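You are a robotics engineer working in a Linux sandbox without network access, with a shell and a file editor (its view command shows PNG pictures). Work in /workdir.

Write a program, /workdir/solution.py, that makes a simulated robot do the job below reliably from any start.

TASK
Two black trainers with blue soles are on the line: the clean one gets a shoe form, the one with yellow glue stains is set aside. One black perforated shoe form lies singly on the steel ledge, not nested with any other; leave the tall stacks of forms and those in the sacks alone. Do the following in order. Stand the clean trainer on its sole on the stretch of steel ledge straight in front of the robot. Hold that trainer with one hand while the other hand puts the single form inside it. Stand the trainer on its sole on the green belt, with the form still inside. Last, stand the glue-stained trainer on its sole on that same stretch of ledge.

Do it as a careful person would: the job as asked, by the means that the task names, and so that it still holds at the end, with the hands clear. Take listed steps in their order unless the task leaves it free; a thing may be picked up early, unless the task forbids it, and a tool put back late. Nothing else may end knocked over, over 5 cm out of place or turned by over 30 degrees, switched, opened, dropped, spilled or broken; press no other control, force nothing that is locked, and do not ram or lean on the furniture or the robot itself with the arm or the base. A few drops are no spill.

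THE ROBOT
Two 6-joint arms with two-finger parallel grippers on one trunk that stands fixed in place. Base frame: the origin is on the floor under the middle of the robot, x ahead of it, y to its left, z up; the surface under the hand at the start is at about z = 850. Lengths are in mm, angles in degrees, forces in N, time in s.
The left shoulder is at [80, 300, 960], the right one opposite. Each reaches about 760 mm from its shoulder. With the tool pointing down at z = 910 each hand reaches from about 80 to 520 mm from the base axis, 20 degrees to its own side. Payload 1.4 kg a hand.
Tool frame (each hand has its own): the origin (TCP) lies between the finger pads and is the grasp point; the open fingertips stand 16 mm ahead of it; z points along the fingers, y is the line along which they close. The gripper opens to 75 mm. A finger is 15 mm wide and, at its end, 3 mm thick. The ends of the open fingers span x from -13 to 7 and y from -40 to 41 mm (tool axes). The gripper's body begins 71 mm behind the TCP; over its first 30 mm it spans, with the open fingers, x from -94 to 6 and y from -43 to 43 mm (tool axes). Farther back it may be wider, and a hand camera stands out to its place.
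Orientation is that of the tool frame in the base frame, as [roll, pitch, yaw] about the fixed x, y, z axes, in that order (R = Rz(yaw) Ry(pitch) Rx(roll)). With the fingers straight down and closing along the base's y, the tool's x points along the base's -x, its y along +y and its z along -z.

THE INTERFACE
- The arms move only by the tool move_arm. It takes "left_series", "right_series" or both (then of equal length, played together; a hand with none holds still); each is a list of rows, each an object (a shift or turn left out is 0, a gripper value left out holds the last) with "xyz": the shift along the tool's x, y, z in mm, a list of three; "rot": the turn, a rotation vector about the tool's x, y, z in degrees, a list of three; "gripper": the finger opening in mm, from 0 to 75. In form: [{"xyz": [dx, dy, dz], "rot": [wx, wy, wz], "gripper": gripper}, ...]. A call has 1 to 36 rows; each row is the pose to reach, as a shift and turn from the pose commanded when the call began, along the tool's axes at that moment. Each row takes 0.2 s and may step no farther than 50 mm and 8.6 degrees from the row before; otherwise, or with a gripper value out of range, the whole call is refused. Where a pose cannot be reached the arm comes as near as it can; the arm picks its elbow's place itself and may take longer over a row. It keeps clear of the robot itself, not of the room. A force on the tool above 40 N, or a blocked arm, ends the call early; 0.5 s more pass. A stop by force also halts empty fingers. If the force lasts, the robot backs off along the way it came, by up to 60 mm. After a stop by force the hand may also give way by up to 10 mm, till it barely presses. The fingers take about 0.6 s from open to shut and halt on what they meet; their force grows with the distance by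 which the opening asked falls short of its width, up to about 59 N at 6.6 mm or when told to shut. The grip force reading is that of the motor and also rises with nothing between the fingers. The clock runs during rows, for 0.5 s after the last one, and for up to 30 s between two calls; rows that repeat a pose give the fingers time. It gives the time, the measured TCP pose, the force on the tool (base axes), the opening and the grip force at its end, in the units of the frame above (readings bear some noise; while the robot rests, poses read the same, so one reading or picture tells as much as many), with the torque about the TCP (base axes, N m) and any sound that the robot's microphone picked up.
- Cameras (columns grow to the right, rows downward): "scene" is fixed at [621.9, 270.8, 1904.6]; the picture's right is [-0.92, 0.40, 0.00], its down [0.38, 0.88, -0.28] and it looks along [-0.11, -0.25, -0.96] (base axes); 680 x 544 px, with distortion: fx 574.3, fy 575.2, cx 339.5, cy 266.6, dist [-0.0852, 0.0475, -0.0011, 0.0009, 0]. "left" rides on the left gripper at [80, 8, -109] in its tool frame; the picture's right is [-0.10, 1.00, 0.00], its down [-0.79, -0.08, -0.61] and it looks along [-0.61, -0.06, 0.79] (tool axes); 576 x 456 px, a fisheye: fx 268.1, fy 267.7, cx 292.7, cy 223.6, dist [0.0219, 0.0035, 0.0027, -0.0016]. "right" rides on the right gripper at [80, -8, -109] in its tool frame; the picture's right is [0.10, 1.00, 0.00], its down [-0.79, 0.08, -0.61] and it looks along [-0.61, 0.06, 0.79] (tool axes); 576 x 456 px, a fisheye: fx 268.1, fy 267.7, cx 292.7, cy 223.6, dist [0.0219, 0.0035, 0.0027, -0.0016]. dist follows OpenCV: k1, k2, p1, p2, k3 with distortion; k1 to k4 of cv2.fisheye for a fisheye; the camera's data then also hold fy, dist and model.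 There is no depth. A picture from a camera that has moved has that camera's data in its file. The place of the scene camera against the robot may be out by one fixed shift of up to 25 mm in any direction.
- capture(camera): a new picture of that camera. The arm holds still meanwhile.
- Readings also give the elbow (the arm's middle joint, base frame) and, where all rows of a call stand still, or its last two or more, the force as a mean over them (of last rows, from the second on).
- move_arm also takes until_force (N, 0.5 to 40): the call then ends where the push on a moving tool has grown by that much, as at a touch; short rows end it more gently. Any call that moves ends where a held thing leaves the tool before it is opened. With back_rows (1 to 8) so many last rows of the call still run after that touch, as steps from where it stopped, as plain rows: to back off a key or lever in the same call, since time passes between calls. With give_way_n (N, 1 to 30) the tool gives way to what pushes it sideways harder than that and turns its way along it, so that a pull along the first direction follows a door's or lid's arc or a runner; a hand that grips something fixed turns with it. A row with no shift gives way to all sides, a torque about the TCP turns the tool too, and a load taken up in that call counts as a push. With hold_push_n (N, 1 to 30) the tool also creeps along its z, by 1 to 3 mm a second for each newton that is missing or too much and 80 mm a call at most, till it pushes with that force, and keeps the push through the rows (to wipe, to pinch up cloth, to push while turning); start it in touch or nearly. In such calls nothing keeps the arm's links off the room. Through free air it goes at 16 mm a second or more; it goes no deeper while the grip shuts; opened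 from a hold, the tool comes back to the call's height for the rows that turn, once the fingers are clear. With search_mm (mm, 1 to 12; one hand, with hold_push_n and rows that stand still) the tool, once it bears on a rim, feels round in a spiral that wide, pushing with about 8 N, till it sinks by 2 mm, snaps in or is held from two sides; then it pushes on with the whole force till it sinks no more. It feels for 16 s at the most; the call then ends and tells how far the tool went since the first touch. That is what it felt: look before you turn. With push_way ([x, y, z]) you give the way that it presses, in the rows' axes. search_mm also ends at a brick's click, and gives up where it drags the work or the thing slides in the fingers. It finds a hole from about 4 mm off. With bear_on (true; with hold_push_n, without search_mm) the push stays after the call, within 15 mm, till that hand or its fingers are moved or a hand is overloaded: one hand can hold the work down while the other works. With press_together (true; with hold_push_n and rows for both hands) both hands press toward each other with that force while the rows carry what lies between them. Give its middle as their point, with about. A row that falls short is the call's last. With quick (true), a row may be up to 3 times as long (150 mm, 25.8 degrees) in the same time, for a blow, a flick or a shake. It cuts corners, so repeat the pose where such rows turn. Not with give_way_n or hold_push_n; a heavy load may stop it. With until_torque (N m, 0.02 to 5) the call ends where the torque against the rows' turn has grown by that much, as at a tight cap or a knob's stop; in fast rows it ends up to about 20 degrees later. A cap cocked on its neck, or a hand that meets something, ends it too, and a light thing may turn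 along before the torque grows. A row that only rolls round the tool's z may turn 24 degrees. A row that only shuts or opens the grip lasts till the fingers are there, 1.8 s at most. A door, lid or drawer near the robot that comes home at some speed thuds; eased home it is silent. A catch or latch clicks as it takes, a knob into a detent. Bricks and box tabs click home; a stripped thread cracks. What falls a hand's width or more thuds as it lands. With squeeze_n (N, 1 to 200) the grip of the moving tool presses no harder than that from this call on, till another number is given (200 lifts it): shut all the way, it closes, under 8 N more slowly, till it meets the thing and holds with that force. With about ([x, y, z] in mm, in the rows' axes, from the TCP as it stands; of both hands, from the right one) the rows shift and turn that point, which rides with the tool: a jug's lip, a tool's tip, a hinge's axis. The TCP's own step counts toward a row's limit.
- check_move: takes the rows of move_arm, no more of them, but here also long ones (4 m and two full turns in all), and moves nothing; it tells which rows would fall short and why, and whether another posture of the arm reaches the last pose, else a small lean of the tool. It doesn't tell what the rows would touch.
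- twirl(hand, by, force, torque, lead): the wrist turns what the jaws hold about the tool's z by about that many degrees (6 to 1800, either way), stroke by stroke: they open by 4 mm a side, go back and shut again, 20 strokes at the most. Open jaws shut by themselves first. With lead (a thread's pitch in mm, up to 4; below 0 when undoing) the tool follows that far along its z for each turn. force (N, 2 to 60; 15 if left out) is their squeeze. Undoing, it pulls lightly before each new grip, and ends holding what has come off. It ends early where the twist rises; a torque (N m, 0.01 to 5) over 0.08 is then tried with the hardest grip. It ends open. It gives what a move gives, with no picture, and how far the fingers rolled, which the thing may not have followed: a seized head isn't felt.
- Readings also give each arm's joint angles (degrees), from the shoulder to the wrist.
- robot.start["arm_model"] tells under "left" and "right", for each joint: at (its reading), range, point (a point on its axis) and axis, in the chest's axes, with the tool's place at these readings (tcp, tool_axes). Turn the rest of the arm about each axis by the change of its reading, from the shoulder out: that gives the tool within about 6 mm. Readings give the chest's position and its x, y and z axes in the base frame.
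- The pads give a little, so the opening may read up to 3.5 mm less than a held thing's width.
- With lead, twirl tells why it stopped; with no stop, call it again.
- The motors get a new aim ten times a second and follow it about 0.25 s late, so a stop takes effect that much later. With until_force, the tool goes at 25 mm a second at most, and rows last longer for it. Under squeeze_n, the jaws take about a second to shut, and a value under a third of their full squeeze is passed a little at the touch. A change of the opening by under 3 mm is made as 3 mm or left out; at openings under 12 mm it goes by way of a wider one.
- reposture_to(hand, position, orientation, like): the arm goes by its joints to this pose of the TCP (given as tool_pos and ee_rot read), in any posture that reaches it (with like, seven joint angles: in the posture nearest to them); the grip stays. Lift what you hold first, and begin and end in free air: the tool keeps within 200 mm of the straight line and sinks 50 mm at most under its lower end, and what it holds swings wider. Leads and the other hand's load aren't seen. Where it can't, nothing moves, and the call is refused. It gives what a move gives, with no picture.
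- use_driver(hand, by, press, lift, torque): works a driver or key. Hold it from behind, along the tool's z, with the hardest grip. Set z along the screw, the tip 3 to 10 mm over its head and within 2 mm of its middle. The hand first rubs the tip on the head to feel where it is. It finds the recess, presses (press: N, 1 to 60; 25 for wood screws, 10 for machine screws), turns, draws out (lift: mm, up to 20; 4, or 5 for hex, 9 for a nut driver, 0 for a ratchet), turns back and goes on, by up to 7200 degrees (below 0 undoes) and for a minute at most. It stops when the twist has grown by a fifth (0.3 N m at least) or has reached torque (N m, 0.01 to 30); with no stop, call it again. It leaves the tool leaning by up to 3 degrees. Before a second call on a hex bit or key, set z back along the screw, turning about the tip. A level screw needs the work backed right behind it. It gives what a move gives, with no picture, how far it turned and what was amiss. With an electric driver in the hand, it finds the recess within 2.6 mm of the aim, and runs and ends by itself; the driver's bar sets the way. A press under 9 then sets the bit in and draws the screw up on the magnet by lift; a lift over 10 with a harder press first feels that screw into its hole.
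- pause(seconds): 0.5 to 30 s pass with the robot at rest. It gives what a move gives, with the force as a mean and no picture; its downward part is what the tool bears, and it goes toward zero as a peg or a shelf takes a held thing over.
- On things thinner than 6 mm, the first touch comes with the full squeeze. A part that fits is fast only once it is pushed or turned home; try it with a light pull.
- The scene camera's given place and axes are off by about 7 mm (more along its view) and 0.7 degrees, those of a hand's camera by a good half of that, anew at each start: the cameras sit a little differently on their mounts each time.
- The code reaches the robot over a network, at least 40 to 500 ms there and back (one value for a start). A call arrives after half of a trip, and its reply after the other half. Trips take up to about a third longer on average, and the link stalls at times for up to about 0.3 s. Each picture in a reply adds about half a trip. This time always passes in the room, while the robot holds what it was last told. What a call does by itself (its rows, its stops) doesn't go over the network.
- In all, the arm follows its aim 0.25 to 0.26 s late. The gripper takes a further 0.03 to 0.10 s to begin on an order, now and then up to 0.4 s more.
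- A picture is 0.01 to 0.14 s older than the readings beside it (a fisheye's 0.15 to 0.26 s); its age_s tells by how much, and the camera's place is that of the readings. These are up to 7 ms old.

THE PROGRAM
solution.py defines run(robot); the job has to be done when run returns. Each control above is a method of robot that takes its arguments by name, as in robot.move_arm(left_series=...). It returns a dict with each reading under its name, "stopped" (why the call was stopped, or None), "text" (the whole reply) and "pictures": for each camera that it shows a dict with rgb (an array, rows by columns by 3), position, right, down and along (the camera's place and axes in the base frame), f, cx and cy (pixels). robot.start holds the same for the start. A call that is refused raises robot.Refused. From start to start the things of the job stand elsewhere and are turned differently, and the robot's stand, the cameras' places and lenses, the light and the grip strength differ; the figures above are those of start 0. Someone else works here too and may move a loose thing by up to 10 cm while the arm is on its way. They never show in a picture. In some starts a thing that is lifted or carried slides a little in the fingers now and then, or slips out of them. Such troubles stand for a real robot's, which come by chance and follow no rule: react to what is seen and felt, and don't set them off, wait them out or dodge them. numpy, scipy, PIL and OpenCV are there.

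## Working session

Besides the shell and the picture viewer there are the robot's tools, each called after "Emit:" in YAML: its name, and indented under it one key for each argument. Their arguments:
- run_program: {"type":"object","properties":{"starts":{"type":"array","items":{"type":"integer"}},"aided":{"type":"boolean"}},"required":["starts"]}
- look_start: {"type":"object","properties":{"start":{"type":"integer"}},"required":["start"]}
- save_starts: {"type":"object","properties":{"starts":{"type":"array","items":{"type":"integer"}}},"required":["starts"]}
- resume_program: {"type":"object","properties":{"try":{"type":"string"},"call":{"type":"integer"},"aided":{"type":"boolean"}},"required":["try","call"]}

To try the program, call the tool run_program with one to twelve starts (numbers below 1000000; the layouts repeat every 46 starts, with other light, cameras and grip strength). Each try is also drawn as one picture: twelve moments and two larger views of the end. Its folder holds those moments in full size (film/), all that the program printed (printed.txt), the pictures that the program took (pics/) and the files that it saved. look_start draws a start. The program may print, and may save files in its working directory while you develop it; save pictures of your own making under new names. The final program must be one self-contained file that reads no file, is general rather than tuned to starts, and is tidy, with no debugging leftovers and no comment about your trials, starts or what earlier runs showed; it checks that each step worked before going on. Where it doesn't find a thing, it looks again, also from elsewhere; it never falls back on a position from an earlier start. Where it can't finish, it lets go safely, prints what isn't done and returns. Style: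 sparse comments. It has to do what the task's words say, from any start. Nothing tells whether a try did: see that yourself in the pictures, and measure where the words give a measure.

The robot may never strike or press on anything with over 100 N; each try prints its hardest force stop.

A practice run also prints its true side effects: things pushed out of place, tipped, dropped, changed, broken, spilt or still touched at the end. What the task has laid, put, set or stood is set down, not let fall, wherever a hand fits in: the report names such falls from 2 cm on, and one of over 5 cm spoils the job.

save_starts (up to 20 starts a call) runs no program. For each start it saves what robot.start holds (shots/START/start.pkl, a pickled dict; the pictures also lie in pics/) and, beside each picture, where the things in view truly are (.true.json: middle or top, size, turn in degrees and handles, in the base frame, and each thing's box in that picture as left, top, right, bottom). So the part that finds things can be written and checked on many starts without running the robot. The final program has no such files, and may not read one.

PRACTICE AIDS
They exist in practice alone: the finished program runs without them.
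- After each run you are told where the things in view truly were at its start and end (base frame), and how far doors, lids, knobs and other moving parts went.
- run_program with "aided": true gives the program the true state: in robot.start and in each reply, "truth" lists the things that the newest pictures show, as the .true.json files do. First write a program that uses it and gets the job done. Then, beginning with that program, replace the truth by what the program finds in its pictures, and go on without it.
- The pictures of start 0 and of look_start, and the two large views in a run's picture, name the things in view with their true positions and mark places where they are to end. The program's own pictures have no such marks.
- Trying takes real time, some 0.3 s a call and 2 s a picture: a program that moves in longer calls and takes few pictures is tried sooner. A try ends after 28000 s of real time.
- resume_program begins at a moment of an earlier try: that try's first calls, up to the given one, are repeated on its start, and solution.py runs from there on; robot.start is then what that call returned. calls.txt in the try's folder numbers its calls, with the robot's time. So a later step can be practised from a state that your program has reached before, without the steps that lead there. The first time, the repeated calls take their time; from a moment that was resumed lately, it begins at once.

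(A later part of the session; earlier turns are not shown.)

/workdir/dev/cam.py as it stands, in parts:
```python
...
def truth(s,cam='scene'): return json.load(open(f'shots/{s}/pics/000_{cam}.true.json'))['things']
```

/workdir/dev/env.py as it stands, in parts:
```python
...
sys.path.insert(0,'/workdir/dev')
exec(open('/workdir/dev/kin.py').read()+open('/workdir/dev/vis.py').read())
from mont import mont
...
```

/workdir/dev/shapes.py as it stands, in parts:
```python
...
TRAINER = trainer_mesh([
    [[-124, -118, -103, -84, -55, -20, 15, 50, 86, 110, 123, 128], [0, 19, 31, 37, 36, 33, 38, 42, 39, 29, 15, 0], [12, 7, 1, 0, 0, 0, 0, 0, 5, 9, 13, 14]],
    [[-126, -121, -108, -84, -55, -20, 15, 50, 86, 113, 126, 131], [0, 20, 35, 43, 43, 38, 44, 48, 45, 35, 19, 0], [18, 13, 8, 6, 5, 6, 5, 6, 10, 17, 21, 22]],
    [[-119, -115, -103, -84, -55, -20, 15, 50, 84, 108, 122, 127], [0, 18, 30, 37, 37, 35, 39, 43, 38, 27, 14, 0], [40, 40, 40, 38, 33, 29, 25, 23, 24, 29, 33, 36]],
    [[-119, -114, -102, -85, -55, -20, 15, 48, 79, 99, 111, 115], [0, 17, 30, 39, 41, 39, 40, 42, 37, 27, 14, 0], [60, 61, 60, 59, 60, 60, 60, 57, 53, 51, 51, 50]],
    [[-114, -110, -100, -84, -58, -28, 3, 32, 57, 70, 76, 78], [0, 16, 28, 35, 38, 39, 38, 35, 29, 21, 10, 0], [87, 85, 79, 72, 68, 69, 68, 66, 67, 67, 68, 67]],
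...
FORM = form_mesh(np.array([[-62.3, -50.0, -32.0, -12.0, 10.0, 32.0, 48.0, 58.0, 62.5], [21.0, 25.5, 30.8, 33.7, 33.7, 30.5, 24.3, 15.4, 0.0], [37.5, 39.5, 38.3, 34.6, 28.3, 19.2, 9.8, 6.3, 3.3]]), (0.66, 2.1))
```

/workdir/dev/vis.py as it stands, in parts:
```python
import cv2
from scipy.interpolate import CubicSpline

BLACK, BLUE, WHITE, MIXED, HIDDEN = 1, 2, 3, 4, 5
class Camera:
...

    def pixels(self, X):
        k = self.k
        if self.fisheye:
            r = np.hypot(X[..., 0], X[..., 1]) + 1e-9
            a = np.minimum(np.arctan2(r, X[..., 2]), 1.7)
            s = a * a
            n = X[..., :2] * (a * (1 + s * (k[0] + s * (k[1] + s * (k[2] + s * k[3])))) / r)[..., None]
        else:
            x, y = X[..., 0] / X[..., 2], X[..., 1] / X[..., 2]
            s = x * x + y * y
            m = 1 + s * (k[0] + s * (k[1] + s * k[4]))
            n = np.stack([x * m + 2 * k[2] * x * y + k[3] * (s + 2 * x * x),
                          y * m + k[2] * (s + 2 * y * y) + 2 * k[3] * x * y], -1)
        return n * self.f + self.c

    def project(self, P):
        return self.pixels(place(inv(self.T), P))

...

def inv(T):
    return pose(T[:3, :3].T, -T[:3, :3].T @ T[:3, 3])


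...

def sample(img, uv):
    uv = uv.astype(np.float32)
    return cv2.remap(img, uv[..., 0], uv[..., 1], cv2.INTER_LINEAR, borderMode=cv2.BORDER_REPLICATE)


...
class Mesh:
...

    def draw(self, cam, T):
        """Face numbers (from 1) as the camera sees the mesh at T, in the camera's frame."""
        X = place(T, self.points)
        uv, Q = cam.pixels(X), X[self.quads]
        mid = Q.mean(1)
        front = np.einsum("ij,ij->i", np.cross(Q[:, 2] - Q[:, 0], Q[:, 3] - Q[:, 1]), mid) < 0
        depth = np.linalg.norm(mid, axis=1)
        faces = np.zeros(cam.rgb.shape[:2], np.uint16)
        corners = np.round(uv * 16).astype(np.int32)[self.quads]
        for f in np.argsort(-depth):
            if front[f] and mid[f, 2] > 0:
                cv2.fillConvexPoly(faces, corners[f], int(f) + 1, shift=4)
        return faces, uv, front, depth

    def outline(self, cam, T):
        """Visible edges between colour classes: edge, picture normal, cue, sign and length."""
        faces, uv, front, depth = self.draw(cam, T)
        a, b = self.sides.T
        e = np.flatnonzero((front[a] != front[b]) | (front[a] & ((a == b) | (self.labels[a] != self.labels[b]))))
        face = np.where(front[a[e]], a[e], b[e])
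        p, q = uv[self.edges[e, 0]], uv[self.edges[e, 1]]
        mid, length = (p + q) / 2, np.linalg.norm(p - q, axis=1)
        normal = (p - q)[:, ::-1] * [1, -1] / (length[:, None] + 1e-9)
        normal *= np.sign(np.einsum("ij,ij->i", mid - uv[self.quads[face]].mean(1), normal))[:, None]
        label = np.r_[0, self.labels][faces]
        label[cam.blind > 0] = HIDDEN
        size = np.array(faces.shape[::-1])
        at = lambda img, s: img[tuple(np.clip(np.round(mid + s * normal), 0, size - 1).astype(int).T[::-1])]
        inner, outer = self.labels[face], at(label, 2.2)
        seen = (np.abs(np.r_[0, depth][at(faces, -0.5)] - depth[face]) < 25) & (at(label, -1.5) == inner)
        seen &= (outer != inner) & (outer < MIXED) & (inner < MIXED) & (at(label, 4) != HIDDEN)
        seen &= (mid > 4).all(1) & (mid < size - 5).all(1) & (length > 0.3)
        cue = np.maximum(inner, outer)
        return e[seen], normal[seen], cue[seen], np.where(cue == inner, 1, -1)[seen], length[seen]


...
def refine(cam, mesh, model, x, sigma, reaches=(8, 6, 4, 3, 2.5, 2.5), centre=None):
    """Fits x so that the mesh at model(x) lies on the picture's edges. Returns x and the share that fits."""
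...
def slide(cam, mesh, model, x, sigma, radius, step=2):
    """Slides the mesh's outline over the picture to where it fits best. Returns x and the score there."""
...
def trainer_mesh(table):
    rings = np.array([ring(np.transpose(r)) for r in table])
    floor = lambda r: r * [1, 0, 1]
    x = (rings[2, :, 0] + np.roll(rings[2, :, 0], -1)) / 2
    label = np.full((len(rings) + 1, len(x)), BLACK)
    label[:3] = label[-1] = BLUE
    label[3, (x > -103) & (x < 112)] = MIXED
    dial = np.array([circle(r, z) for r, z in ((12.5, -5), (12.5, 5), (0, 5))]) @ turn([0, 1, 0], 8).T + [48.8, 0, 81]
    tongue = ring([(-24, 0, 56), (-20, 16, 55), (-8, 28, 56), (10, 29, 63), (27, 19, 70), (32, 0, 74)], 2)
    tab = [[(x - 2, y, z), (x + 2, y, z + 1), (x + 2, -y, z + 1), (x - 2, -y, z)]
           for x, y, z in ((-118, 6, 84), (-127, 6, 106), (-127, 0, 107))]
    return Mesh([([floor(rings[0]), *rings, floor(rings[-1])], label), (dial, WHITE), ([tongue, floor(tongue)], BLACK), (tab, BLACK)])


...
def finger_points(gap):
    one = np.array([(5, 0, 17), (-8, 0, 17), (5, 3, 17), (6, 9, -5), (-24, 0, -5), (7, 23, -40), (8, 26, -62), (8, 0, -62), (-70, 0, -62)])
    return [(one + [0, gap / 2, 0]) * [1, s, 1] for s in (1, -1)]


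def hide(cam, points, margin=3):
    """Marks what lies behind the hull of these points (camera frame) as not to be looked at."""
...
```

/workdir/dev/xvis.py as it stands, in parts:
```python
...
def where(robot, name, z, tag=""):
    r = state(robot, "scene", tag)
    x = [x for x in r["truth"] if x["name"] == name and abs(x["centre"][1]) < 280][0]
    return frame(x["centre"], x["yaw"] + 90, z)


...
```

View /workdir/view/a.png

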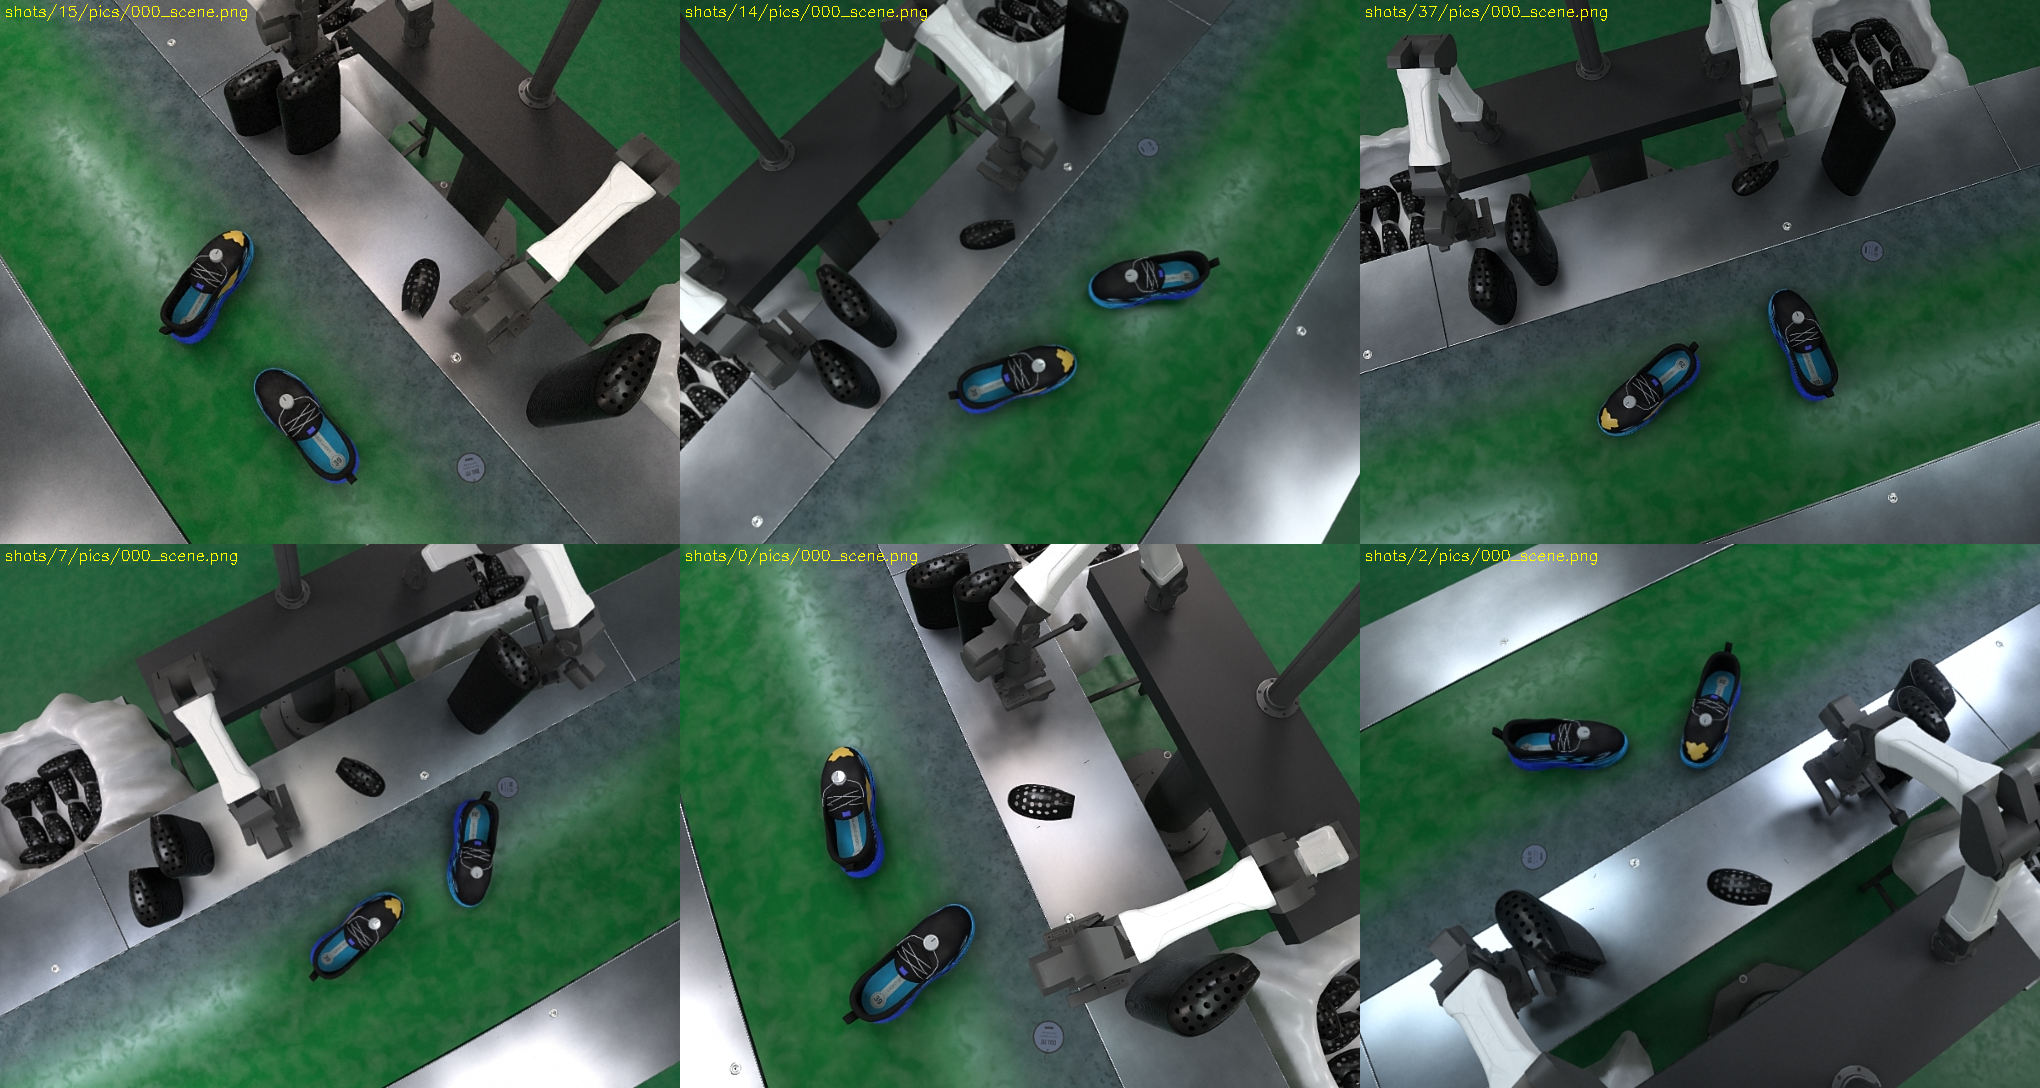

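```bash
cd /workdir; mkdir -p dev/old; cp dev/kin.py dev/vis.py dev/xlib.py dev/xvis.py dev/env.py dev/old/; mkdir -p src
cat > src/a_kin.py <<'E'
"""Puts the single shoe form into the clean trainer and sets the glue-stained trainer aside.

Lengths are in mm, angles in degrees, poses are 4 x 4 matrices. A trainer's or form's own frame
lies in the middle of its underside, with x toward the toe.
"""
from itertools import product

import cv2
import numpy as np
from scipy.interpolate import CubicSpline
from scipy.spatial.transform import Rotation as Rot

SIDE = {"left": 1, "right": -1}
TABLE = 850.0
X, Y, Z = range(3)


# ---------------------------------------------------------------- poses and kinematics

def shift(x=0.0, y=0.0, z=0.0):
    T = np.zeros(np.broadcast(x, y, z).shape + (4, 4)) + np.eye(4)
    T[..., 0, 3], T[..., 1, 3], T[..., 2, 3] = x, y, z
    return T


def spin(axis, angle):
    a, i, j = np.radians(angle), (axis + 1) % 3, (axis + 2) % 3
    T = np.zeros(np.shape(a) + (4, 4)) + np.eye(4)
    T[..., i, i] = T[..., j, j] = np.cos(a)
    T[..., j, i], T[..., i, j] = np.sin(a), -np.sin(a)
    return T


def pose(R, p):
    T = shift(*p)
    T[:3, :3] = R
    return T


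def inv(T):
    return np.linalg.inv(T)


def place(T, points):
    return np.asarray(points) @ np.swapaxes(T[..., :3, :3], -1, -2) + T[..., None, :3, 3]


def stand(x, y, heading, z=TABLE):
    return shift(x, y, z) @ spin(Z, heading)


def tool(x, y, z, azimuth, pitch, roll=0.0):
    """Fingers toward the azimuth, pitched below level; at roll 0 they close level, camera below."""
    return shift(x, y, z) @ spin(Z, azimuth) @ spin(Y, 90 + pitch) @ spin(Z, roll)


def heading(T):
    return np.degrees(np.arctan2(T[..., 1, 0], T[..., 0, 0]))


def tilt(T):
    return np.degrees(np.arccos(np.clip(T[..., 2, 2], -1, 1)))


def wrap(angle):
    return (angle + 180) % 360 - 180


def turned(A, B):
    return np.degrees(Rot.from_matrix(B[..., :3, :3] @ np.swapaxes(A[..., :3, :3], -1, -2)).as_rotvec())


def apart(A, B):
    return np.linalg.norm(A[..., :3, 3] - B[..., :3, 3], axis=-1), np.linalg.norm(turned(A, B), axis=-1)


def blend(A, B, shares):
    v = np.radians(turned(A, B))
    return np.array([pose(Rot.from_rotvec(v * s).as_matrix() @ A[:3, :3], (1 - s) * A[:3, 3] + s * B[:3, 3])
                     for s in shares])


def straight(A, B, step=25.0):
    distance, angle = apart(A, B)
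    n = int(max(distance / step, angle / min(6, step / 3))) + 1
    return blend(A, B, np.arange(1, n + 1) / n)


UPPER_ARM, FOREARM, ELBOW_BEND, WRIST = 264.0, 252.2, 13.76, 73.8
FLANGE = shift(43.3, 0, 166.7)
LOW = np.array([-148.0, -88, 2, -88, -88, -118])
HIGH = np.array([173.0, 118, 175, 88, 88, 118])


def arm_base(hand):
    return np.array([60.0, 300 * SIDE[hand], 960])


def forward(hand, q):
    """The tool's pose and the places of shoulder, elbow and both wrist joints."""
    q = np.moveaxis(q, -1, 0)
    shoulder = shift(*arm_base(hand)) @ spin(Z, q[0]) @ shift(20) @ spin(Y, q[1])
    elbow = shoulder @ shift(z=UPPER_ARM) @ spin(Y, q[2] - ELBOW_BEND)
    wrist = elbow @ shift(z=FOREARM) @ spin(Y, q[3] + ELBOW_BEND)
    palm = wrist @ shift(z=WRIST) @ spin(X, -q[4]) @ spin(Z, q[5])
    return palm @ FLANGE, np.stack([T[..., :3, 3] for T in (shoulder, elbow, wrist, palm)], -2)


def inverse(hand, T):
    """Joint angles, and how far (mm or degrees) they are from the arm's limits; negative beyond them."""
    palm = T @ inv(FLANGE)
    x, y, z = np.moveaxis(palm[..., :3, 3] - arm_base(hand), -1, 0)
    swing = np.degrees(np.arctan2(y, x))
    R = spin(Z, -swing) @ palm
    yaw = np.degrees(np.arcsin(np.clip(R[..., 1, 2], -1, 1)))
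    pitch = np.arctan2(R[..., 0, 2], R[..., 2, 2]) % (2 * np.pi)
    roll = heading(spin(X, yaw) @ spin(Y, -np.degrees(pitch)) @ R)
    r, h = np.hypot(x, y) - 20 - WRIST * np.sin(pitch), z - WRIST * np.cos(pitch)
    bend = np.arccos(np.clip((r * r + h * h - UPPER_ARM**2 - FOREARM**2) / (2 * UPPER_ARM * FOREARM), -1, 1))
    lean = np.degrees(np.arctan2(r, h) - np.arctan2(FOREARM * np.sin(bend), UPPER_ARM + FOREARM * np.cos(bend)))
    elbow = np.degrees(bend) + ELBOW_BEND
    q = np.stack([swing, lean, elbow, np.degrees(pitch) - lean - elbow, yaw, roll], -1)
    return q, np.minimum(UPPER_ARM + FOREARM - np.hypot(r, h), np.minimum(q - LOW, HIGH - q).min(-1))


# ---------------------------------------------------------------- collisions and routes

FINGER_BALLS = np.array([(-1, 2, 9, 8), (-7, 4, -12, 14), (-14, 8, -38, 20), (-44, 4, -58, 22)], float)
HAND_BALLS = np.array([(-18, 22, -88, 26), (-18, -22, -88, 26), (-68, 22, -88, 28), (-68, -22, -88, 28),
                       (-43, 0, -128, 34), (80, 0, -113, 22), (45, 0, -128, 16), (10, 0, -135, 16)], float)
LINK_BALLS = np.array([(0.5, 0.5, 0, 0, 45), (0.25, 0.75, 0, 0, 45), (0, 1, 0, 0, 50), (0, 0.8, 0.2, 0, 48),
                       (0, 0.6, 0.4, 0, 42), (0, 0.4, 0.6, 0, 38), (0, 0.2, 0.8, 0, 38), (0, 0, 1, 0, 42),
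                       (0, 0, 0.5, 0.5, 42), (0, 0, 0, 1, 42)])
N_FINGER = 2 * len(FINGER_BALLS)


def balls(hand, q, gap):
    """Centres and radii of balls that cover the arm, those of the fingers first."""
    T, joints = forward(hand, q)
    finger = FINGER_BALLS + [0, gap / 2, 0, 0]
    rigid = np.r_[finger, finger * [1, -1, 1, 1], HAND_BALLS]
    centres = np.concatenate([place(T, rigid[:, :3]), LINK_BALLS[:, :4] @ joints], -2)
    return centres, np.r_[rigid[:, 3], LINK_BALLS[:, 4]]


def block(T, back, front, radius, top):
    """An upright obstacle: all that is within the radius of a line along T's x, up to the top."""
    return np.r_[place(T, [(back, 0, 0), (front, 0, 0)])[:, :2].ravel(), radius, top]


def block_distance(points, blocks):
    if not len(blocks):
        return np.full(points.shape[:-1], 999.0)
    b = np.asarray(blocks)
    run, offset = b[:, 2:4] - b[:, :2], points[..., None, :2] - b[:, :2]
    share = np.clip((offset * run).sum(-1) / (run * run).sum(-1), 0, 1)
    side = np.linalg.norm(offset - share[..., None] * run, axis=-1) - b[:, 4]
    over = points[..., 2:] - b[:, 5]
    return (np.hypot(np.maximum(side, 0), np.maximum(over, 0)) + np.minimum(np.maximum(side, over), 0)).min(-1)


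def route(start, goal, room, low, high, scale, margin):
    """Corners of a path from start to goal on which room(states) keeps the margin, or None."""
    ends = np.array([start, goal])
    at_ends = room(ends)

    def free(a, b):
        states = np.linspace(a, b, int(np.abs((b - a) * scale).max() / 14) + 2)
        away = np.linalg.norm((states[:, None] - ends) * scale, axis=-1)
        return (room(states) >= np.minimum(margin, (at_ends - 2 + 0.08 * away).min(1))).all()

    if free(start, goal):
        return [start, goal]
    rng = np.random.default_rng(0)
    trees = [([start], [None]), ([goal], [None])]

    def grow(tree, target, longest):
        nodes, parents = tree
        distance = np.linalg.norm((np.array(nodes) - target) * scale, axis=1)
        k = int(np.argmin(distance))
        new = nodes[k] + (target - nodes[k]) * min(1, longest / max(distance[k], 1e-6))
        if not free(nodes[k], new):
            return False
        nodes.append(new)
        parents.append(k)
        return True

    def branch(tree):
        k, nodes = len(tree[0]) - 1, []
        while k is not None:
            nodes.append(tree[0][k])
            k = tree[1][k]
        return nodes

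    for i in range(1500):
        near = start + (goal - start) * rng.random() + rng.normal(size=len(start)) * (40 + i / 3) / scale
        one, other = trees[i % 2], trees[1 - i % 2]
        if grow(one, np.clip(near, low, high), 90) and grow(other, one[0][-1], np.inf):
            path = branch(trees[0])[::-1] + branch(trees[1])[1:]
            break
    else:
        return None
    for _ in range(60):
        if len(path) > 2:
            i, j = np.sort(rng.choice(len(path) - 1, 2, replace=False))
            a, b = (path[k] + (path[k + 1] - path[k]) * rng.random() for k in (i, j))
            if j > i + 1 and free(path[i], path[j + 1]):
                path[i + 1:j + 1] = []
            elif free(a, b):
                path[i + 1:j + 1] = [a, b]
    corners = [0]
    while corners[-1] < len(path) - 1:
        k = corners[-1]
        corners.append(next((j for j in range(len(path) - 1, k + 1, -1) if free(path[k], path[j])), k + 1))
    return [path[k] for k in corners]


def rows_along(corners, to_pose, step=30.0):
    """Tool poses along a path in short steps, slower at its corners."""
    path = []
    for a, b in zip(corners, corners[1:]):
        fine = to_pose(np.linspace(a, b, 21))
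        distance, angle = apart(fine[:-1], fine[1:])
        n = int(20 * max(distance.max() / step, angle.max() / (step / 4.6))) + 1
        shares = np.r_[0.4, np.arange(n) + 1, n + 0.6, n + 1] / (n + 1)
        path += list(to_pose(a + np.outer(shares, b - a)))
    return path
E
python - <<'E'
s=open('/workdir/dev/vis.py').read()
s=s.replace("import cv2\nfrom scipy.interpolate import CubicSpline\n","\n\n# ---------------------------------------------------------------- pictures and outlines\n")
a=s.index("def inv(T):");b=s.index("def sample(")
s=s[:a]+s[b:]
s=s.replace("turn([0, 1, 0], 8).T","spin(Y, 8)[:3, :3].T")
s=s.replace("def pixels(self, X):","def pixels(self, P):")
a=s.index("def pixels");b=s.index("def project")
s=s[:a]+s[a:b].replace("X[","P[")+s[b:]
a=s.index("    def draw(");b=s.index("    def outline(")
s=s[:a]+s[a:b].replace("X = ","P = ").replace("(X)","(P)").replace("X[","P[")+s[b:]
open('/workdir/src/b_vis.py','w').write(s+open('/workdir/dev/shapes.py').read())
E
cat > src/c_arm.py <<'E'


# ---------------------------------------------------------------- arms

class Setback(Exception):
    """A step did not work out."""


class Arm:
    def __init__(self, cell, hand):
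        self.cell, self.hand = cell, hand
        self.aim = self.at()
        self.opening = self.gap()

    def at(self):
        read = self.cell.reading
        R = Rot.from_euler("xyz", read[self.hand + "_ee_rot"], degrees=True).as_matrix()
        return pose(R, read[self.hand + "_tool_pos"])

    def gap(self):
        return self.cell.reading[self.hand + "_finger_gap"]

    def force(self):
        return np.array(self.cell.reading[self.hand + "_contact_force"])

    def other(self):
        return next(arm for arm in self.cell.arms.values() if arm is not self)

    def joints(self):
        return inverse(self.hand, self.aim)[0]

    def reaches(self, T, margin=1.0):
        return bool(np.all(inverse(self.hand, np.asarray(T))[1] >= margin))

    def room(self, q, blocks, touched=(), gap=75.0, beside=None):
        """Free space round the arm at these joint angles. The fingers may come near what is touched."""
        centres, radii = balls(self.hand, q, gap)
        space = block_distance(centres, blocks) - radii
        rest = centres[..., N_FINGER:, :]
        near = np.minimum(block_distance(rest, touched), rest[..., 2] - TABLE) - radii[N_FINGER:]
        space = np.minimum(space.min(-1), near.min(-1))
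        if not len(touched):
            space = np.minimum(space, (centres[..., 2] - TABLE - radii).min(-1))
        if beside is not None:
            others, sizes = beside
            between = np.linalg.norm(centres[..., None, :] - others, axis=-1) - radii[:, None] - sizes
            space = np.minimum(space, between.min((-1, -2)))
        return space

    def balls(self):
        return balls(self.hand, self.joints(), self.gap())

    def play(self, path, opening=None, **options):
        """Moves through the poses. Returns why it stopped, or None."""
        if opening is not None:
            self.opening = float(opening)
            grip = {"gripper": self.opening}
        else:
            grip = {}
        for i in range(0, len(path), 36):
            part = np.array(path[i:i + 36])
            rows = [{"xyz": D[:3, 3].tolist(), "rot": turned(np.eye(4), D).tolist(), **grip} for D in inv(self.aim) @ part]
            reply = self.cell.reading = self.cell.robot.move_arm(**{self.hand + "_series": rows}, **options)
            short = "out of reach" in reply["text"]
            if reply["stopped"] or short:
                self.aim = self.at()
                return reply["stopped"] or "out of reach"
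            self.aim = part[-1]
        return None

    def must(self, path, opening=None, **options):
        stop = self.play(path, opening, **options)
        if stop:
            raise Setback(f"the {self.hand} arm stopped: {stop}")

    def line(self, T, step=20.0, opening=None, **options):
        path = straight(self.aim, T, step)
        if not self.reaches(path[len(path) // 2:], 0):
            raise Setback(f"the {self.hand} arm cannot reach that far")
        self.must(path, opening, **options)

    def grip(self, opening, **options):
        return self.play([self.aim], opening, **options)

    def jump(self, T):
        """A short move by the joints, after which the commanded pose is exactly known."""
        turn = Rot.from_matrix(T[:3, :3]).as_euler("xyz", degrees=True)
        self.cell.reading = self.cell.robot.reposture_to(
            hand=self.hand, position=T[:3, 3].tolist(), orientation=turn.tolist())
        self.aim = self.at() if self.cell.reading["stopped"] else T

    def goto(self, T, blocks, opening=None):
        """Moves through free air to T."""
        goal, slack = inverse(self.hand, T)
        gap = max(self.gap(), opening or 0)
        beside = self.other().balls()
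        for margin in (30, 15) if slack >= 0 else ():
            corners = route(self.joints(), goal, lambda q: self.room(q, blocks, gap=gap, beside=beside),
                            np.maximum(LOW + 4, [-100, -60, 16, -90, -90, -120]), HIGH - 4,
                            np.array([7, 6, 5, 3.5, 2.5, 1.5]), margin)
            if corners:
                return self.must(rows_along(corners, lambda q: forward(self.hand, q)[0]), opening)
        raise Setback(f"no free way for the {self.hand} arm")

    def settle(self, T, tolerance=2.0, most=14.0, axes=(1, 1, 1)):
        """Leads the soft joints on until the readings show the tool at T."""
        for _ in range(3):
            miss = (T[:3, 3] - self.at()[:3, 3]) * axes
            if np.linalg.norm(miss) < tolerance:
                break
            lead = np.clip(self.aim[:3, 3] + miss - T[:3, 3], -most, most)
            aim = shift(*np.where(axes, lead, self.aim[:3, 3] - T[:3, 3])) @ T
            if apart(aim, self.aim)[0] < 1 or not self.reaches(aim, 0.3):
                break
            self.line(aim)
E
cat > dev/xl.py <<'E'


import pickle, signal, time, traceback
np.set_printoptions(precision=1, suppress=True, linewidth=160)
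LOG = []


def mount(h):
    s = SIDE[h]; r = np.array([-0.097 * s, 0.995, -0.001]); a = np.array([-0.609, -0.060 * s, 0.791]); a /= np.linalg.norm(a)
    r -= a * (r @ a); r /= np.linalg.norm(r)
    return pose(np.c_[r, np.cross(a, r), a], [80, 7.8 * s, -109.4])


def handcam(pic, hand, gap=75):
    cam = Camera(pic); cam.mount = mount(hand); cam.tool = cam.T @ inv(cam.mount)
    for P in finger_points(gap):
        hide(cam, place(inv(cam.mount), P), 5)
    cam.blind[305:, 150:440] = 1
    return cam


def standing(cam, S):
    def model(x):
        T = pose(Rot.from_rotvec(np.radians(x[3:6])).as_matrix() @ cam.tool[:3, :3], cam.tool[:3, 3] + x[6:])
        return inv(T @ cam.mount) @ shift(x[0], x[1]) @ S @ spin(Z, x[2])
    return model


class Cell:
    def __init__(self, robot):
        self.robot, self.reading = robot, robot.start
        self.arms = {h: Arm(self, h) for h in SIDE}
        self.things = {}
        self.note(robot.start.get("truth") or robot.capture(camera="scene")["truth"])
        x0, yl = self.ledge
        self.fixed = [block(stand(x0 + 6, yl + 346, 12), -35, 30, 36, 1190), block(stand(x0 - 3, yl - 395, -10), -35, 30, 36, 1110),
                      block(stand(x0 + 57, yl - 507, 10), -35, 30, 38, 1040), block(stand(25, 0, 90), -380, 380, 110, 900)]

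    def note(self, truth):
        out = []
        for x in truth:
            n = x["name"]
            if n == "steel ledge":
                self.ledge = x["top"][:2]
        for x in truth:
            n = x["name"]
            if "tongue" in n:
                out.append(f"{n[:4]}tongue {x['now']}")
            elif n in ("trainer", "glue-stained trainer") or n == "shoe form" and -330 < x["centre"][1] - self.ledge[1] < 280:
                k = {"t": "clean", "g": "glue", "s": "form"}[n[0]]
                self.things[k] = stand(*x["centre"][:2], x["yaw"] + 90, x["foot_top_z"][0])
                out.append(f"{k} {x['centre']} h{wrap(x['yaw'] + 90)} t{x['tilt']} z{x['foot_top_z']}")
        return " | ".join(out).replace(".0", "")

    def snap(self, cam, tag=""):
        r = self.robot.capture(camera=cam)
        LOG.append((tag, cam, dict(r)))
        return r

    def state(self, tag="", cam="scene"):
        print("  T", tag, self.note(self.snap(cam, tag)["truth"]))

    def blocks(self, *but):
        return self.fixed + [self.block(k) for k in self.things if k not in but]

    def block(self, k):
        S = self.things[k]
        return block(S, -35, 30, 36, S[2, 3] + 40) if k == "form" else block(S, -85, 85, 46, S[2, 3] + 100)

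    def look(self, arm, k, tag=""):
        S, mesh = self.things[k], FORM if k == "form" else TRAINER
        arm.play([arm.aim])
        r = self.snap(arm.hand, tag)
        cam = handcam(r["pictures"][arm.hand], arm.hand, arm.gap())
        m = standing(cam, S); sg = np.array([.01, .01, .01, 3, 3, 3, 6, 6, 6.])
        x, _ = slide(cam, mesh, m, np.zeros(9), sg, 36)
        x, share = refine(cam, mesh, m, x, sg)
        LOG[-1][2]["fit"] = (k, m(x), arm.gap())
        arm.dR, arm.dp = Rot.from_rotvec(np.radians(x[3:6])).as_matrix(), x[6:]
        G = inv(cam.mount @ m(x))
        print("  look", tag, "%.2f" % share, "drot", x[3:6], "dp", x[6:], "tcp in thing", G[:3, 3], "z", G[:3, 2] * 10)


def aim(arm, T):
    return pose(arm.dR.T @ T[:3, :3], T[:3, 3] - arm.dp)


def go(arm, T, step=15, **kw):
    T = aim(arm, T)
    arm.line(T, step); arm.settle(T, **kw)


def show(arm, tag=""):
    r, h = arm.cell.reading, arm.hand
    print(tag, h[0], "t%.0f" % r["time_s"], arm.at()[:3, 3], "err", arm.at()[:3, 3] - arm.aim[:3, 3], turned(arm.aim, arm.at()),
          "F", arm.force(), "gap", arm.gap(), r[h + "_grip_force"])


def home(hand):
    return forward(hand, np.array([0, -5, 115, 45, 0, 0.]))[0]


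def carry(c, arm, k, G, goal, z=50):
    S = arm.aim @ inv(G)
    a, b = (np.array([T[0, 3], T[1, 3], heading(T), TABLE + z]) for T in (S, goal))
    to_pose = lambda s: stand(*np.moveaxis(s, -1, 0)) @ G
    for turn in (wrap(b[2] - a[2]), wrap(b[2] - a[2]) - 360 * np.sign(wrap(b[2] - a[2]))):
        b[2] = a[2] + turn
        if arm.reaches(to_pose(np.linspace(a, b, 30))):
            break
    else:
        raise Setback("carry")
    arm.line(to_pose(a)); show(arm, "lifted"); c.state("lifted")
    arm.must(rows_along([a, b], to_pose, 22)); show(arm, "carried"); c.state("carried")
    arm.line(shift(z=-3) @ goal @ G, 10); show(arm, "down")


def run(robot):
    def late(*a):
        raise TimeoutError("watchdog")
    signal.signal(signal.SIGALRM, late); signal.alarm(1500)
    t = time.time()
    try:
        experiment(Cell(robot))
    except BaseException:
        print(traceback.format_exc())
    print("real s", round(time.time() - t))
    pickle.dump(LOG, open("log.pkl", "wb"))
E
cat > dev/mk.sh <<'E'
#!/bin/sh
cd /workdir; cat src/a_kin.py src/b_vis.py src/c_arm.py dev/xl.py dev/$1.py > solution.py; python -c "import solution"
E
cat > dev/x5.py <<'E'


def experiment(c):
    L, R = c.arms["left"], c.arms["right"]
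    for a in (L, R):
        q = a.joints(); a.jump(forward(a.hand, q + [0, -12, 8, 0, 0, 0])[0])
        a.goto(home(a.hand), c.blocks())
    c.state()
    # heel outside grip on the glue trainer
    for gx, gz, pitch, sq in ((-104, 60, 35, 30), (-98, 55, 35, 59)):
        S = c.things["glue"]; G = tool(gx, 0, gz, 0, pitch)
        R.goto(S @ G @ shift(z=-65), c.blocks(), 75); c.look(R, "glue", "heel pre")
        go(R, S @ G @ shift(z=-35)); c.look(R, "glue", "heel near")
        go(R, S @ G, 10); show(R, "heel at"); c.state(); c.look(R, "glue", "heel at")
        R.grip(0, squeeze_n=sq); R.grip(0); show(R, "shut"); c.state()
        T = R.aim
        print(R.play(straight(T, shift(z=55) @ T, 15))); show(R, "lift"); c.state("lift"); c.snap("right", "lift")
        R.line(T, 10); R.grip(75, squeeze_n=200); R.line(T @ shift(z=-65)); c.state()
    R.goto(home("right"), c.blocks())
    # heel wall pinch on the clean trainer, from the side
    S = c.things["clean"]; G = tool(-108, 4, 86, 90, 30)
    print(inverse("left", S @ G))
    L.goto(shift(z=50) @ S @ G, c.blocks(), 40); c.look(L, "clean", "rim pre")
    go(L, S @ G, 10); show(L, "rim at"); c.state(); c.look(L, "clean", "rim at")
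    L.grip(0); show(L, "shut"); c.state(); c.snap("left", "shut")
    carry(c, L, "clean", G, stand(440, -30, -105), 80)
    L.line(L.at()); L.grip(35); c.state("set"); L.line(shift(z=50) @ L.aim); c.state("clear")
    L.goto(home("left"), c.blocks(), 75)
E
dev/mk.sh x5; timeout 100 python - <<'E'
from solution import *
import sys; sys.path.insert(0,'dev')
from cam import start,truth
class Fake:
    start=dict(start(19),truth=truth(19))
c=Cell(Fake);L,R=c.arms['left'],c.arms['right']
print(home('left'),L.room(inverse('left',home('left'))[0],c.blocks()))
q=np.random.uniform(LOW+20,HIGH-20,(5,6));q[:,1]=30;q[:,2]=80;q[:,0]=10;print(np.abs(inverse('left',forward('left',q)[0])[0]-q).max())
S=c.things['glue'];G=tool(-104,0,60,0,35)
for T in (S@G,S@G@shift(z=-65)): q,m=inverse('right',T);print(q,m,R.room(q,c.blocks('glue'),[c.block('glue')]))
S = c.things["clean"]; G = tool(-108, 4, 86, 90, 30)
for T in (S@G,shift(z=50)@S@G,stand(440,-30,-105)@G,stand(440,-30,-105,930)@G): q,m=inverse('left',T);print(q,m,L.room(q,c.blocks('clean'),[c.block('clean')]))
t=time.time();beside=R.balls()
cs=route(inverse('left',home('left'))[0],inverse('left',shift(z=50)@S@G)[0],lambda q:L.room(q,c.blocks(),beside=beside),LOW+4,HIGH-4,np.array([7, 6, 5, 3.5, 2.5, 1.5]),30);print(np.array(cs),time.time()-t)
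P=np.array(rows_along(cs,lambda q:forward('left',q)[0]));print(len(P),np.max(apart(P[1:],P[:-1]),1))
E
```

```text
[[ -0.9   0.    0.4 370.1]
 [  0.    1.    0.  300. ]
 [ -0.4   0.   -0.9 959.3]
 [  0.    0.    0.    1. ]] -45.77970878554535
4.263256414560601e-14
[ 19.7  33.1  93.7  -1.1 -11.2   7.9] 76.8439458479939 19.360820122787132
[ 21.4  19.7 104.7   1.6 -12.6   9. ] 70.25674536098465 72.56444212736699
[ -2.2  66.5  30.6  25.1 -20.5  12.4] 5.590464137955053 -25.289230919157063
[ -2.2  69.5  13.8  39.  -20.5  12.4] -9.771224974598567 -26.339320000379224
[-33.6  10.8 122.4 -11.9  16.   -9.6] 52.594685432956624 34.366025403784306
[-33.6   4.7 110.    6.6  16.   -9.6] 64.97404412567002 109.09553129340773
[[  0.   -5.  115.   45.    0.    0. ]
 [ -1.4  -1.1 113.6  45.6  -3.7  -0.5]
 [ -4.   46.4  43.6  41.5 -29.    4.3]
 [ -3.7  51.6  33.9  40.6 -30.9   5.2]
 [ -2.3  68.1  14.8  39.1 -22.   12. ]
 [ -2.2  69.5  13.8  39.  -20.5  12.4]] 0.219374418258667
36 [26.1  2.9]
```

```bash
cd /workdir; sed -i 's/np.array(\[0, -5, 115, 45, 0, 0.\])/np.array([0, -45, 125, 60, 0, 0.])/' dev/xl.py
cat > dev/x5.py <<'E'


def experiment(c):
    L, R = c.arms["left"], c.arms["right"]
    for a in (L, R):
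        q = a.joints(); a.jump(forward(a.hand, q + [0, -12, 8, 0, 0, 0])[0])
        a.goto(home(a.hand), c.blocks())
    c.state()
    for gx, gz, pitch, sq in ((-104, 60, 35, 30), (-98, 55, 35, 59)):
        S = c.things["glue"]; G = tool(gx, 0, gz, 0, pitch)
        R.goto(S @ G @ shift(z=-65), c.blocks(), 75); c.look(R, "glue", "heel pre")
        go(R, S @ G @ shift(z=-35)); c.look(R, "glue", "heel near")
        go(R, S @ G, 10); show(R, "heel at"); c.state(); c.look(R, "glue", "heel at")
        R.grip(0, squeeze_n=sq); R.grip(0); show(R, "shut"); c.state()
        T = R.aim
        print(R.play(straight(T, shift(z=55) @ T, 15))); show(R, "lift"); c.state("lift"); c.snap("right", "lift")
        R.line(T, 10); R.grip(75, squeeze_n=200); R.line(T @ shift(z=-65)); c.state()
    S = c.things["glue"]; G = tool(-55, -37, 62, 0, 45)
    R.goto(shift(z=60) @ S @ G, c.blocks(), 36); c.look(R, "glue", "side pre")
    go(R, S @ G, 10); show(R, "side at"); R.grip(0); show(R, "shut")
    carry(c, R, "glue", G, stand(640, -130, -45), 50)
    R.line(R.at()); R.grip(30); R.line(shift(z=60) @ R.aim); c.state("clear")
    S = c.things["glue"]; G = tool(-104, 17, 85, 60, 25)
    print(inverse("right", S @ G))
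    R.goto(shift(z=50) @ S @ G, c.blocks(), 40); c.look(R, "glue", "rim pre")
    go(R, S @ G, 10); show(R, "rim at"); c.state(); c.look(R, "glue", "rim at")
    R.grip(0); show(R, "shut"); c.state(); c.snap("right", "shut")
    carry(c, R, "glue", G, stand(470, -110, -60), 60)
    R.line(R.at()); R.grip(35); c.state("set"); R.line(shift(z=50) @ R.aim); c.state("clear")
    S = c.things["glue"]; G = tool(-109, 0, 86, 90, 35)
    R.goto(shift(z=50) @ S @ G, c.blocks(), 44); c.look(R, "glue", "rim pre")
    go(R, S @ G, 10); show(R, "rim at"); c.state(); c.look(R, "glue", "rim at")
    R.grip(0); show(R, "shut"); c.state(); c.snap("right", "shut")
    carry(c, R, "glue", G, stand(430, -70, -115), 60)
    R.line(R.at()); R.grip(35); c.state("set"); R.line(shift(z=50) @ R.aim); c.state("clear")
    R.goto(home("right"), c.blocks(), 75); c.state()
E
dev/mk.sh x5; timeout 100 python - <<'E'
from solution import *
for S,G in ((stand(640,-130,-45),tool(-55,-37,62,0,45)),(stand(640,-130,-45),tool(-104,17,85,60,25)),(stand(470,-110,-60),tool(-104,17,85,60,25)),(stand(470,-110,-60),tool(-109,0,86,90,35)),(stand(430,-70,-115),tool(-109,0,86,90,35))):
    print(inverse('right',S@G),inverse('right',shift(z=60)@S@G)[1])
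E
```

```text
(array([ 28.3,  58.3,  38.1,  67.7, -42.6,  67.1]), np.float64(11.57539194393263)) -11.83222996799293
(array([ 29.5,  30.8,  98.8, -13.9, -13.2,   6.3]), np.float64(74.08820196958983)) 74.84252266676611
(array([ 50.3,  16.8, 116.5,  -7.2, -44.2,  26.9]), np.float64(43.8230804856516)) 43.8230804856516
(array([ 41.5,   8.4, 121.5,  -4.4,  -9.4,   6.6]), np.float64(53.5397565039456)) 63.08560197180367
(array([ 50.1,  46.9,  57.8,  55.1, -52.3,  65.1]), np.float64(32.89807884488666)) 12.424406307799188
```

```bash
cd /workdir; sed -i 's/stand(640, -130, -45)/stand(600, -130, -42)/' dev/x5.py; dev/mk.sh x5
```

```text
(no output)
```

Emit:
run_program:
  starts: [19]
  aided: true

```text
start 19: the program ran to its end; ended at 33 s after 28 calls; force stops 0; side effects: shoe is still touched; picture: runs/011_start19/film.png
truly, at the start (base frame, mm): trainer middle [694.0, 129.0, 903.0], turned 154.0 degrees; steel ledge top [430.0, 0.0, 850.0], turned -90.0 degrees; shoe form middle [472.0, 100.0, 869.0], turned -116.0 degrees; green belt top [840.0, 150.0, 848.0], turned -90.0 degrees; glue-stained trainer middle [704.0, -124.0, 903.0], turned -84.0 degrees; shoe form middle [427.0, -395.0, 869.0], turned -100.0 degrees; shoe form middle [427.0, -395.0, 877.0], turned -100.0 degrees; shoe form middle [427.0, -395.0, 884.0], turned -100.0 degrees; shoe form middle [427.0, -395.0, 892.0], turned -100.0 degrees; shoe form middle [427.0, -395.0, 899.0], turned -100.0 degrees; shoe form middle [427.0, -395.0, 906.0], turned -100.0 degrees; shoe form middle [427.0, -395.0, 914.0], turned -100.0 degrees; shoe form middle [427.0, -395.0, 921.0], turned -100.0 degrees; shoe form middle [436.0, 346.0, 884.0], turned -78.0 degrees; shoe form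 middle [436.0, 346.0, 892.0], turned -78.0 degrees; shoe form middle [436.0, 346.0, 877.0], turned -78.0 degrees
truly, at the end (base frame, mm): trainer middle [694.0, 129.0, 903.0], turned 154.0 degrees; steel ledge top [430.0, 0.0, 850.0], turned -90.0 degrees; shoe form middle [472.0, 100.0, 869.0], turned -116.0 degrees; green belt top [840.0, 150.0, 848.0], turned -90.0 degrees; glue-stained trainer middle [736.0, -119.0, 903.0], turned -84.0 degrees; shoe tongue middle [739.0, -118.0, 916.0], turned to -19.3 degrees (shut -62.0, open 60.0); lacing dial middle [785.0, -113.0, 929.0], turned to 0.0 degrees (shut 0.0, open 180.0); shoe form middle [435.0, 346.0, 1040.0], turned -77.0 degrees; shoe form middle [435.0, 346.0, 1033.0], turned -77.0 degrees; shoe form middle [435.0, 346.0, 1047.0], turned -77.0 degrees; shoe form middle [435.0, 346.0, 1025.0], turned -77.0 degrees; shoe form middle [435.0, 346.0, 1018.0], turned -77.0 degrees; shoe form middle [435.0, 346.0, 1055.0], turned -77.0 degrees; shoe form middle [435.0, 346.0, 1010.0], turned -77.0 degrees; shoe form middle [435.0, 346.0, 1062.0], turned -77.0 degrees; shoe form middle [435.0, 346.0, 1003.0], turned -77.0 degrees
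truly, parts that move: shoe tongue turns from -62 (shut) to 60 (open) degrees: -21.4 at the start, -21.4 to -19.3 on the way, -19.3 at the end; lacing dial turns from 0 (shut) to 180 (open) degrees: 0 at the start, 0 to 0 on the way, 0 at the end
  T  clean [694, 129, 903] h-116 t0 z[848, 959] | form [472, 100, 869] h-26 t0 z[850, 889] | glue [704, -124, 903] h6 t0 z[848, 959]
  look heel pre 0.76 drot [0.5 2.3 0.7] dp [ -7.8  -5.4 -10.9] tcp in thing [-169.1   -6.5   87.1] z [ 7.9  0.2 -6.2]
  look heel near 0.66 drot [0.3 1.5 0.5] dp [ -6.8  -5.3 -12.3] tcp in thing [-132.3   -0.7   75. ] z [ 8.3 -0.1 -5.6]
heel at r t27 [ 609.8 -128.5  923.5] err [-0.3  1.6 15.2] [ 0.5 -1.3 -0.1] F [-5.3 -1.1  3.5] gap 74.9 0.1
  T  clean [694, 129, 903] h-116 t0 z[848, 959] | form [472, 100, 869] h-26 t0 z[850, 889] | glue [709, -123, 903] h6 t0 z[848, 959] | shoetongue -21.1
  look heel at 0.58 drot [0.4 1.4 0.8] dp [ -7.4  -4.4 -11. ] tcp in thing [-106.9    0.7   64.7] z [ 8.3  0.1 -5.5]
shut r t29 [ 609.8 -128.4  923.5] err [-0.3  1.7 15.2] [ 0.5 -1.3 -0.1] F [-8.1 -2.3  3.2] gap 74.4 28.4
  T  clean [694, 129, 903] h-116 t0 z[848, 959] | form [472, 100, 869] h-26 t0 z[850, 889] | glue [709, -123, 903] h6 t0 z[848, 959] | shoetongue -21.1
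None
lift r t31 [ 604.1 -131.8  944.1] err [ -6.   -1.7 -19.2] [-0.8  2.6 -0.1] F [-4.4 -1.  -3.7] gap 57.5 5.9
  T lift clean [694, 129, 903] h-116 t0 z[848, 959] | form [472, 100, 869] h-26 t0 z[850, 889] | glue [717, -122, 903] h7 t0 z[848, 959] | shoetongue -20.1
Traceback (most recent call last):
  File "solution.py", line 722, in run
    experiment(Cell(robot))
    ~~~~~~~~~~^^^^^^^^^^^^^
  File "solution.py", line 743, in experiment
    R.line(T, 10); R.grip(75, squeeze_n=200); R.line(T @ shift(z=-65)); c.state()
    ~~~~~~^^^^^^^
  File "solution.py", line 563, in line
    self.must(path, opening, **options)
    ~~~~~~~~~^^^^^^^^^^^^^^^^^^^^^^^^^^
  File "solution.py", line 557, in must
    raise Setback(f"the {self.hand} arm stopped: {stop}")
<run_path>.Setback: the right arm stopped: stopped in row 3 (right hand): the held thing left the tool; the commanded pose is now the measured one

real s 39
```

```bash
cd /workdir
python - <<'E'
s=open('dev/x5.py').read()
a=s.index("    for gx, gz");b=s.index('    S = c.things["glue"]; G = tool(-55')
open('dev/x5.py','w').write(s[:a]+s[b:])
E
dev/mk.sh x5
```

```text
(no output)
```

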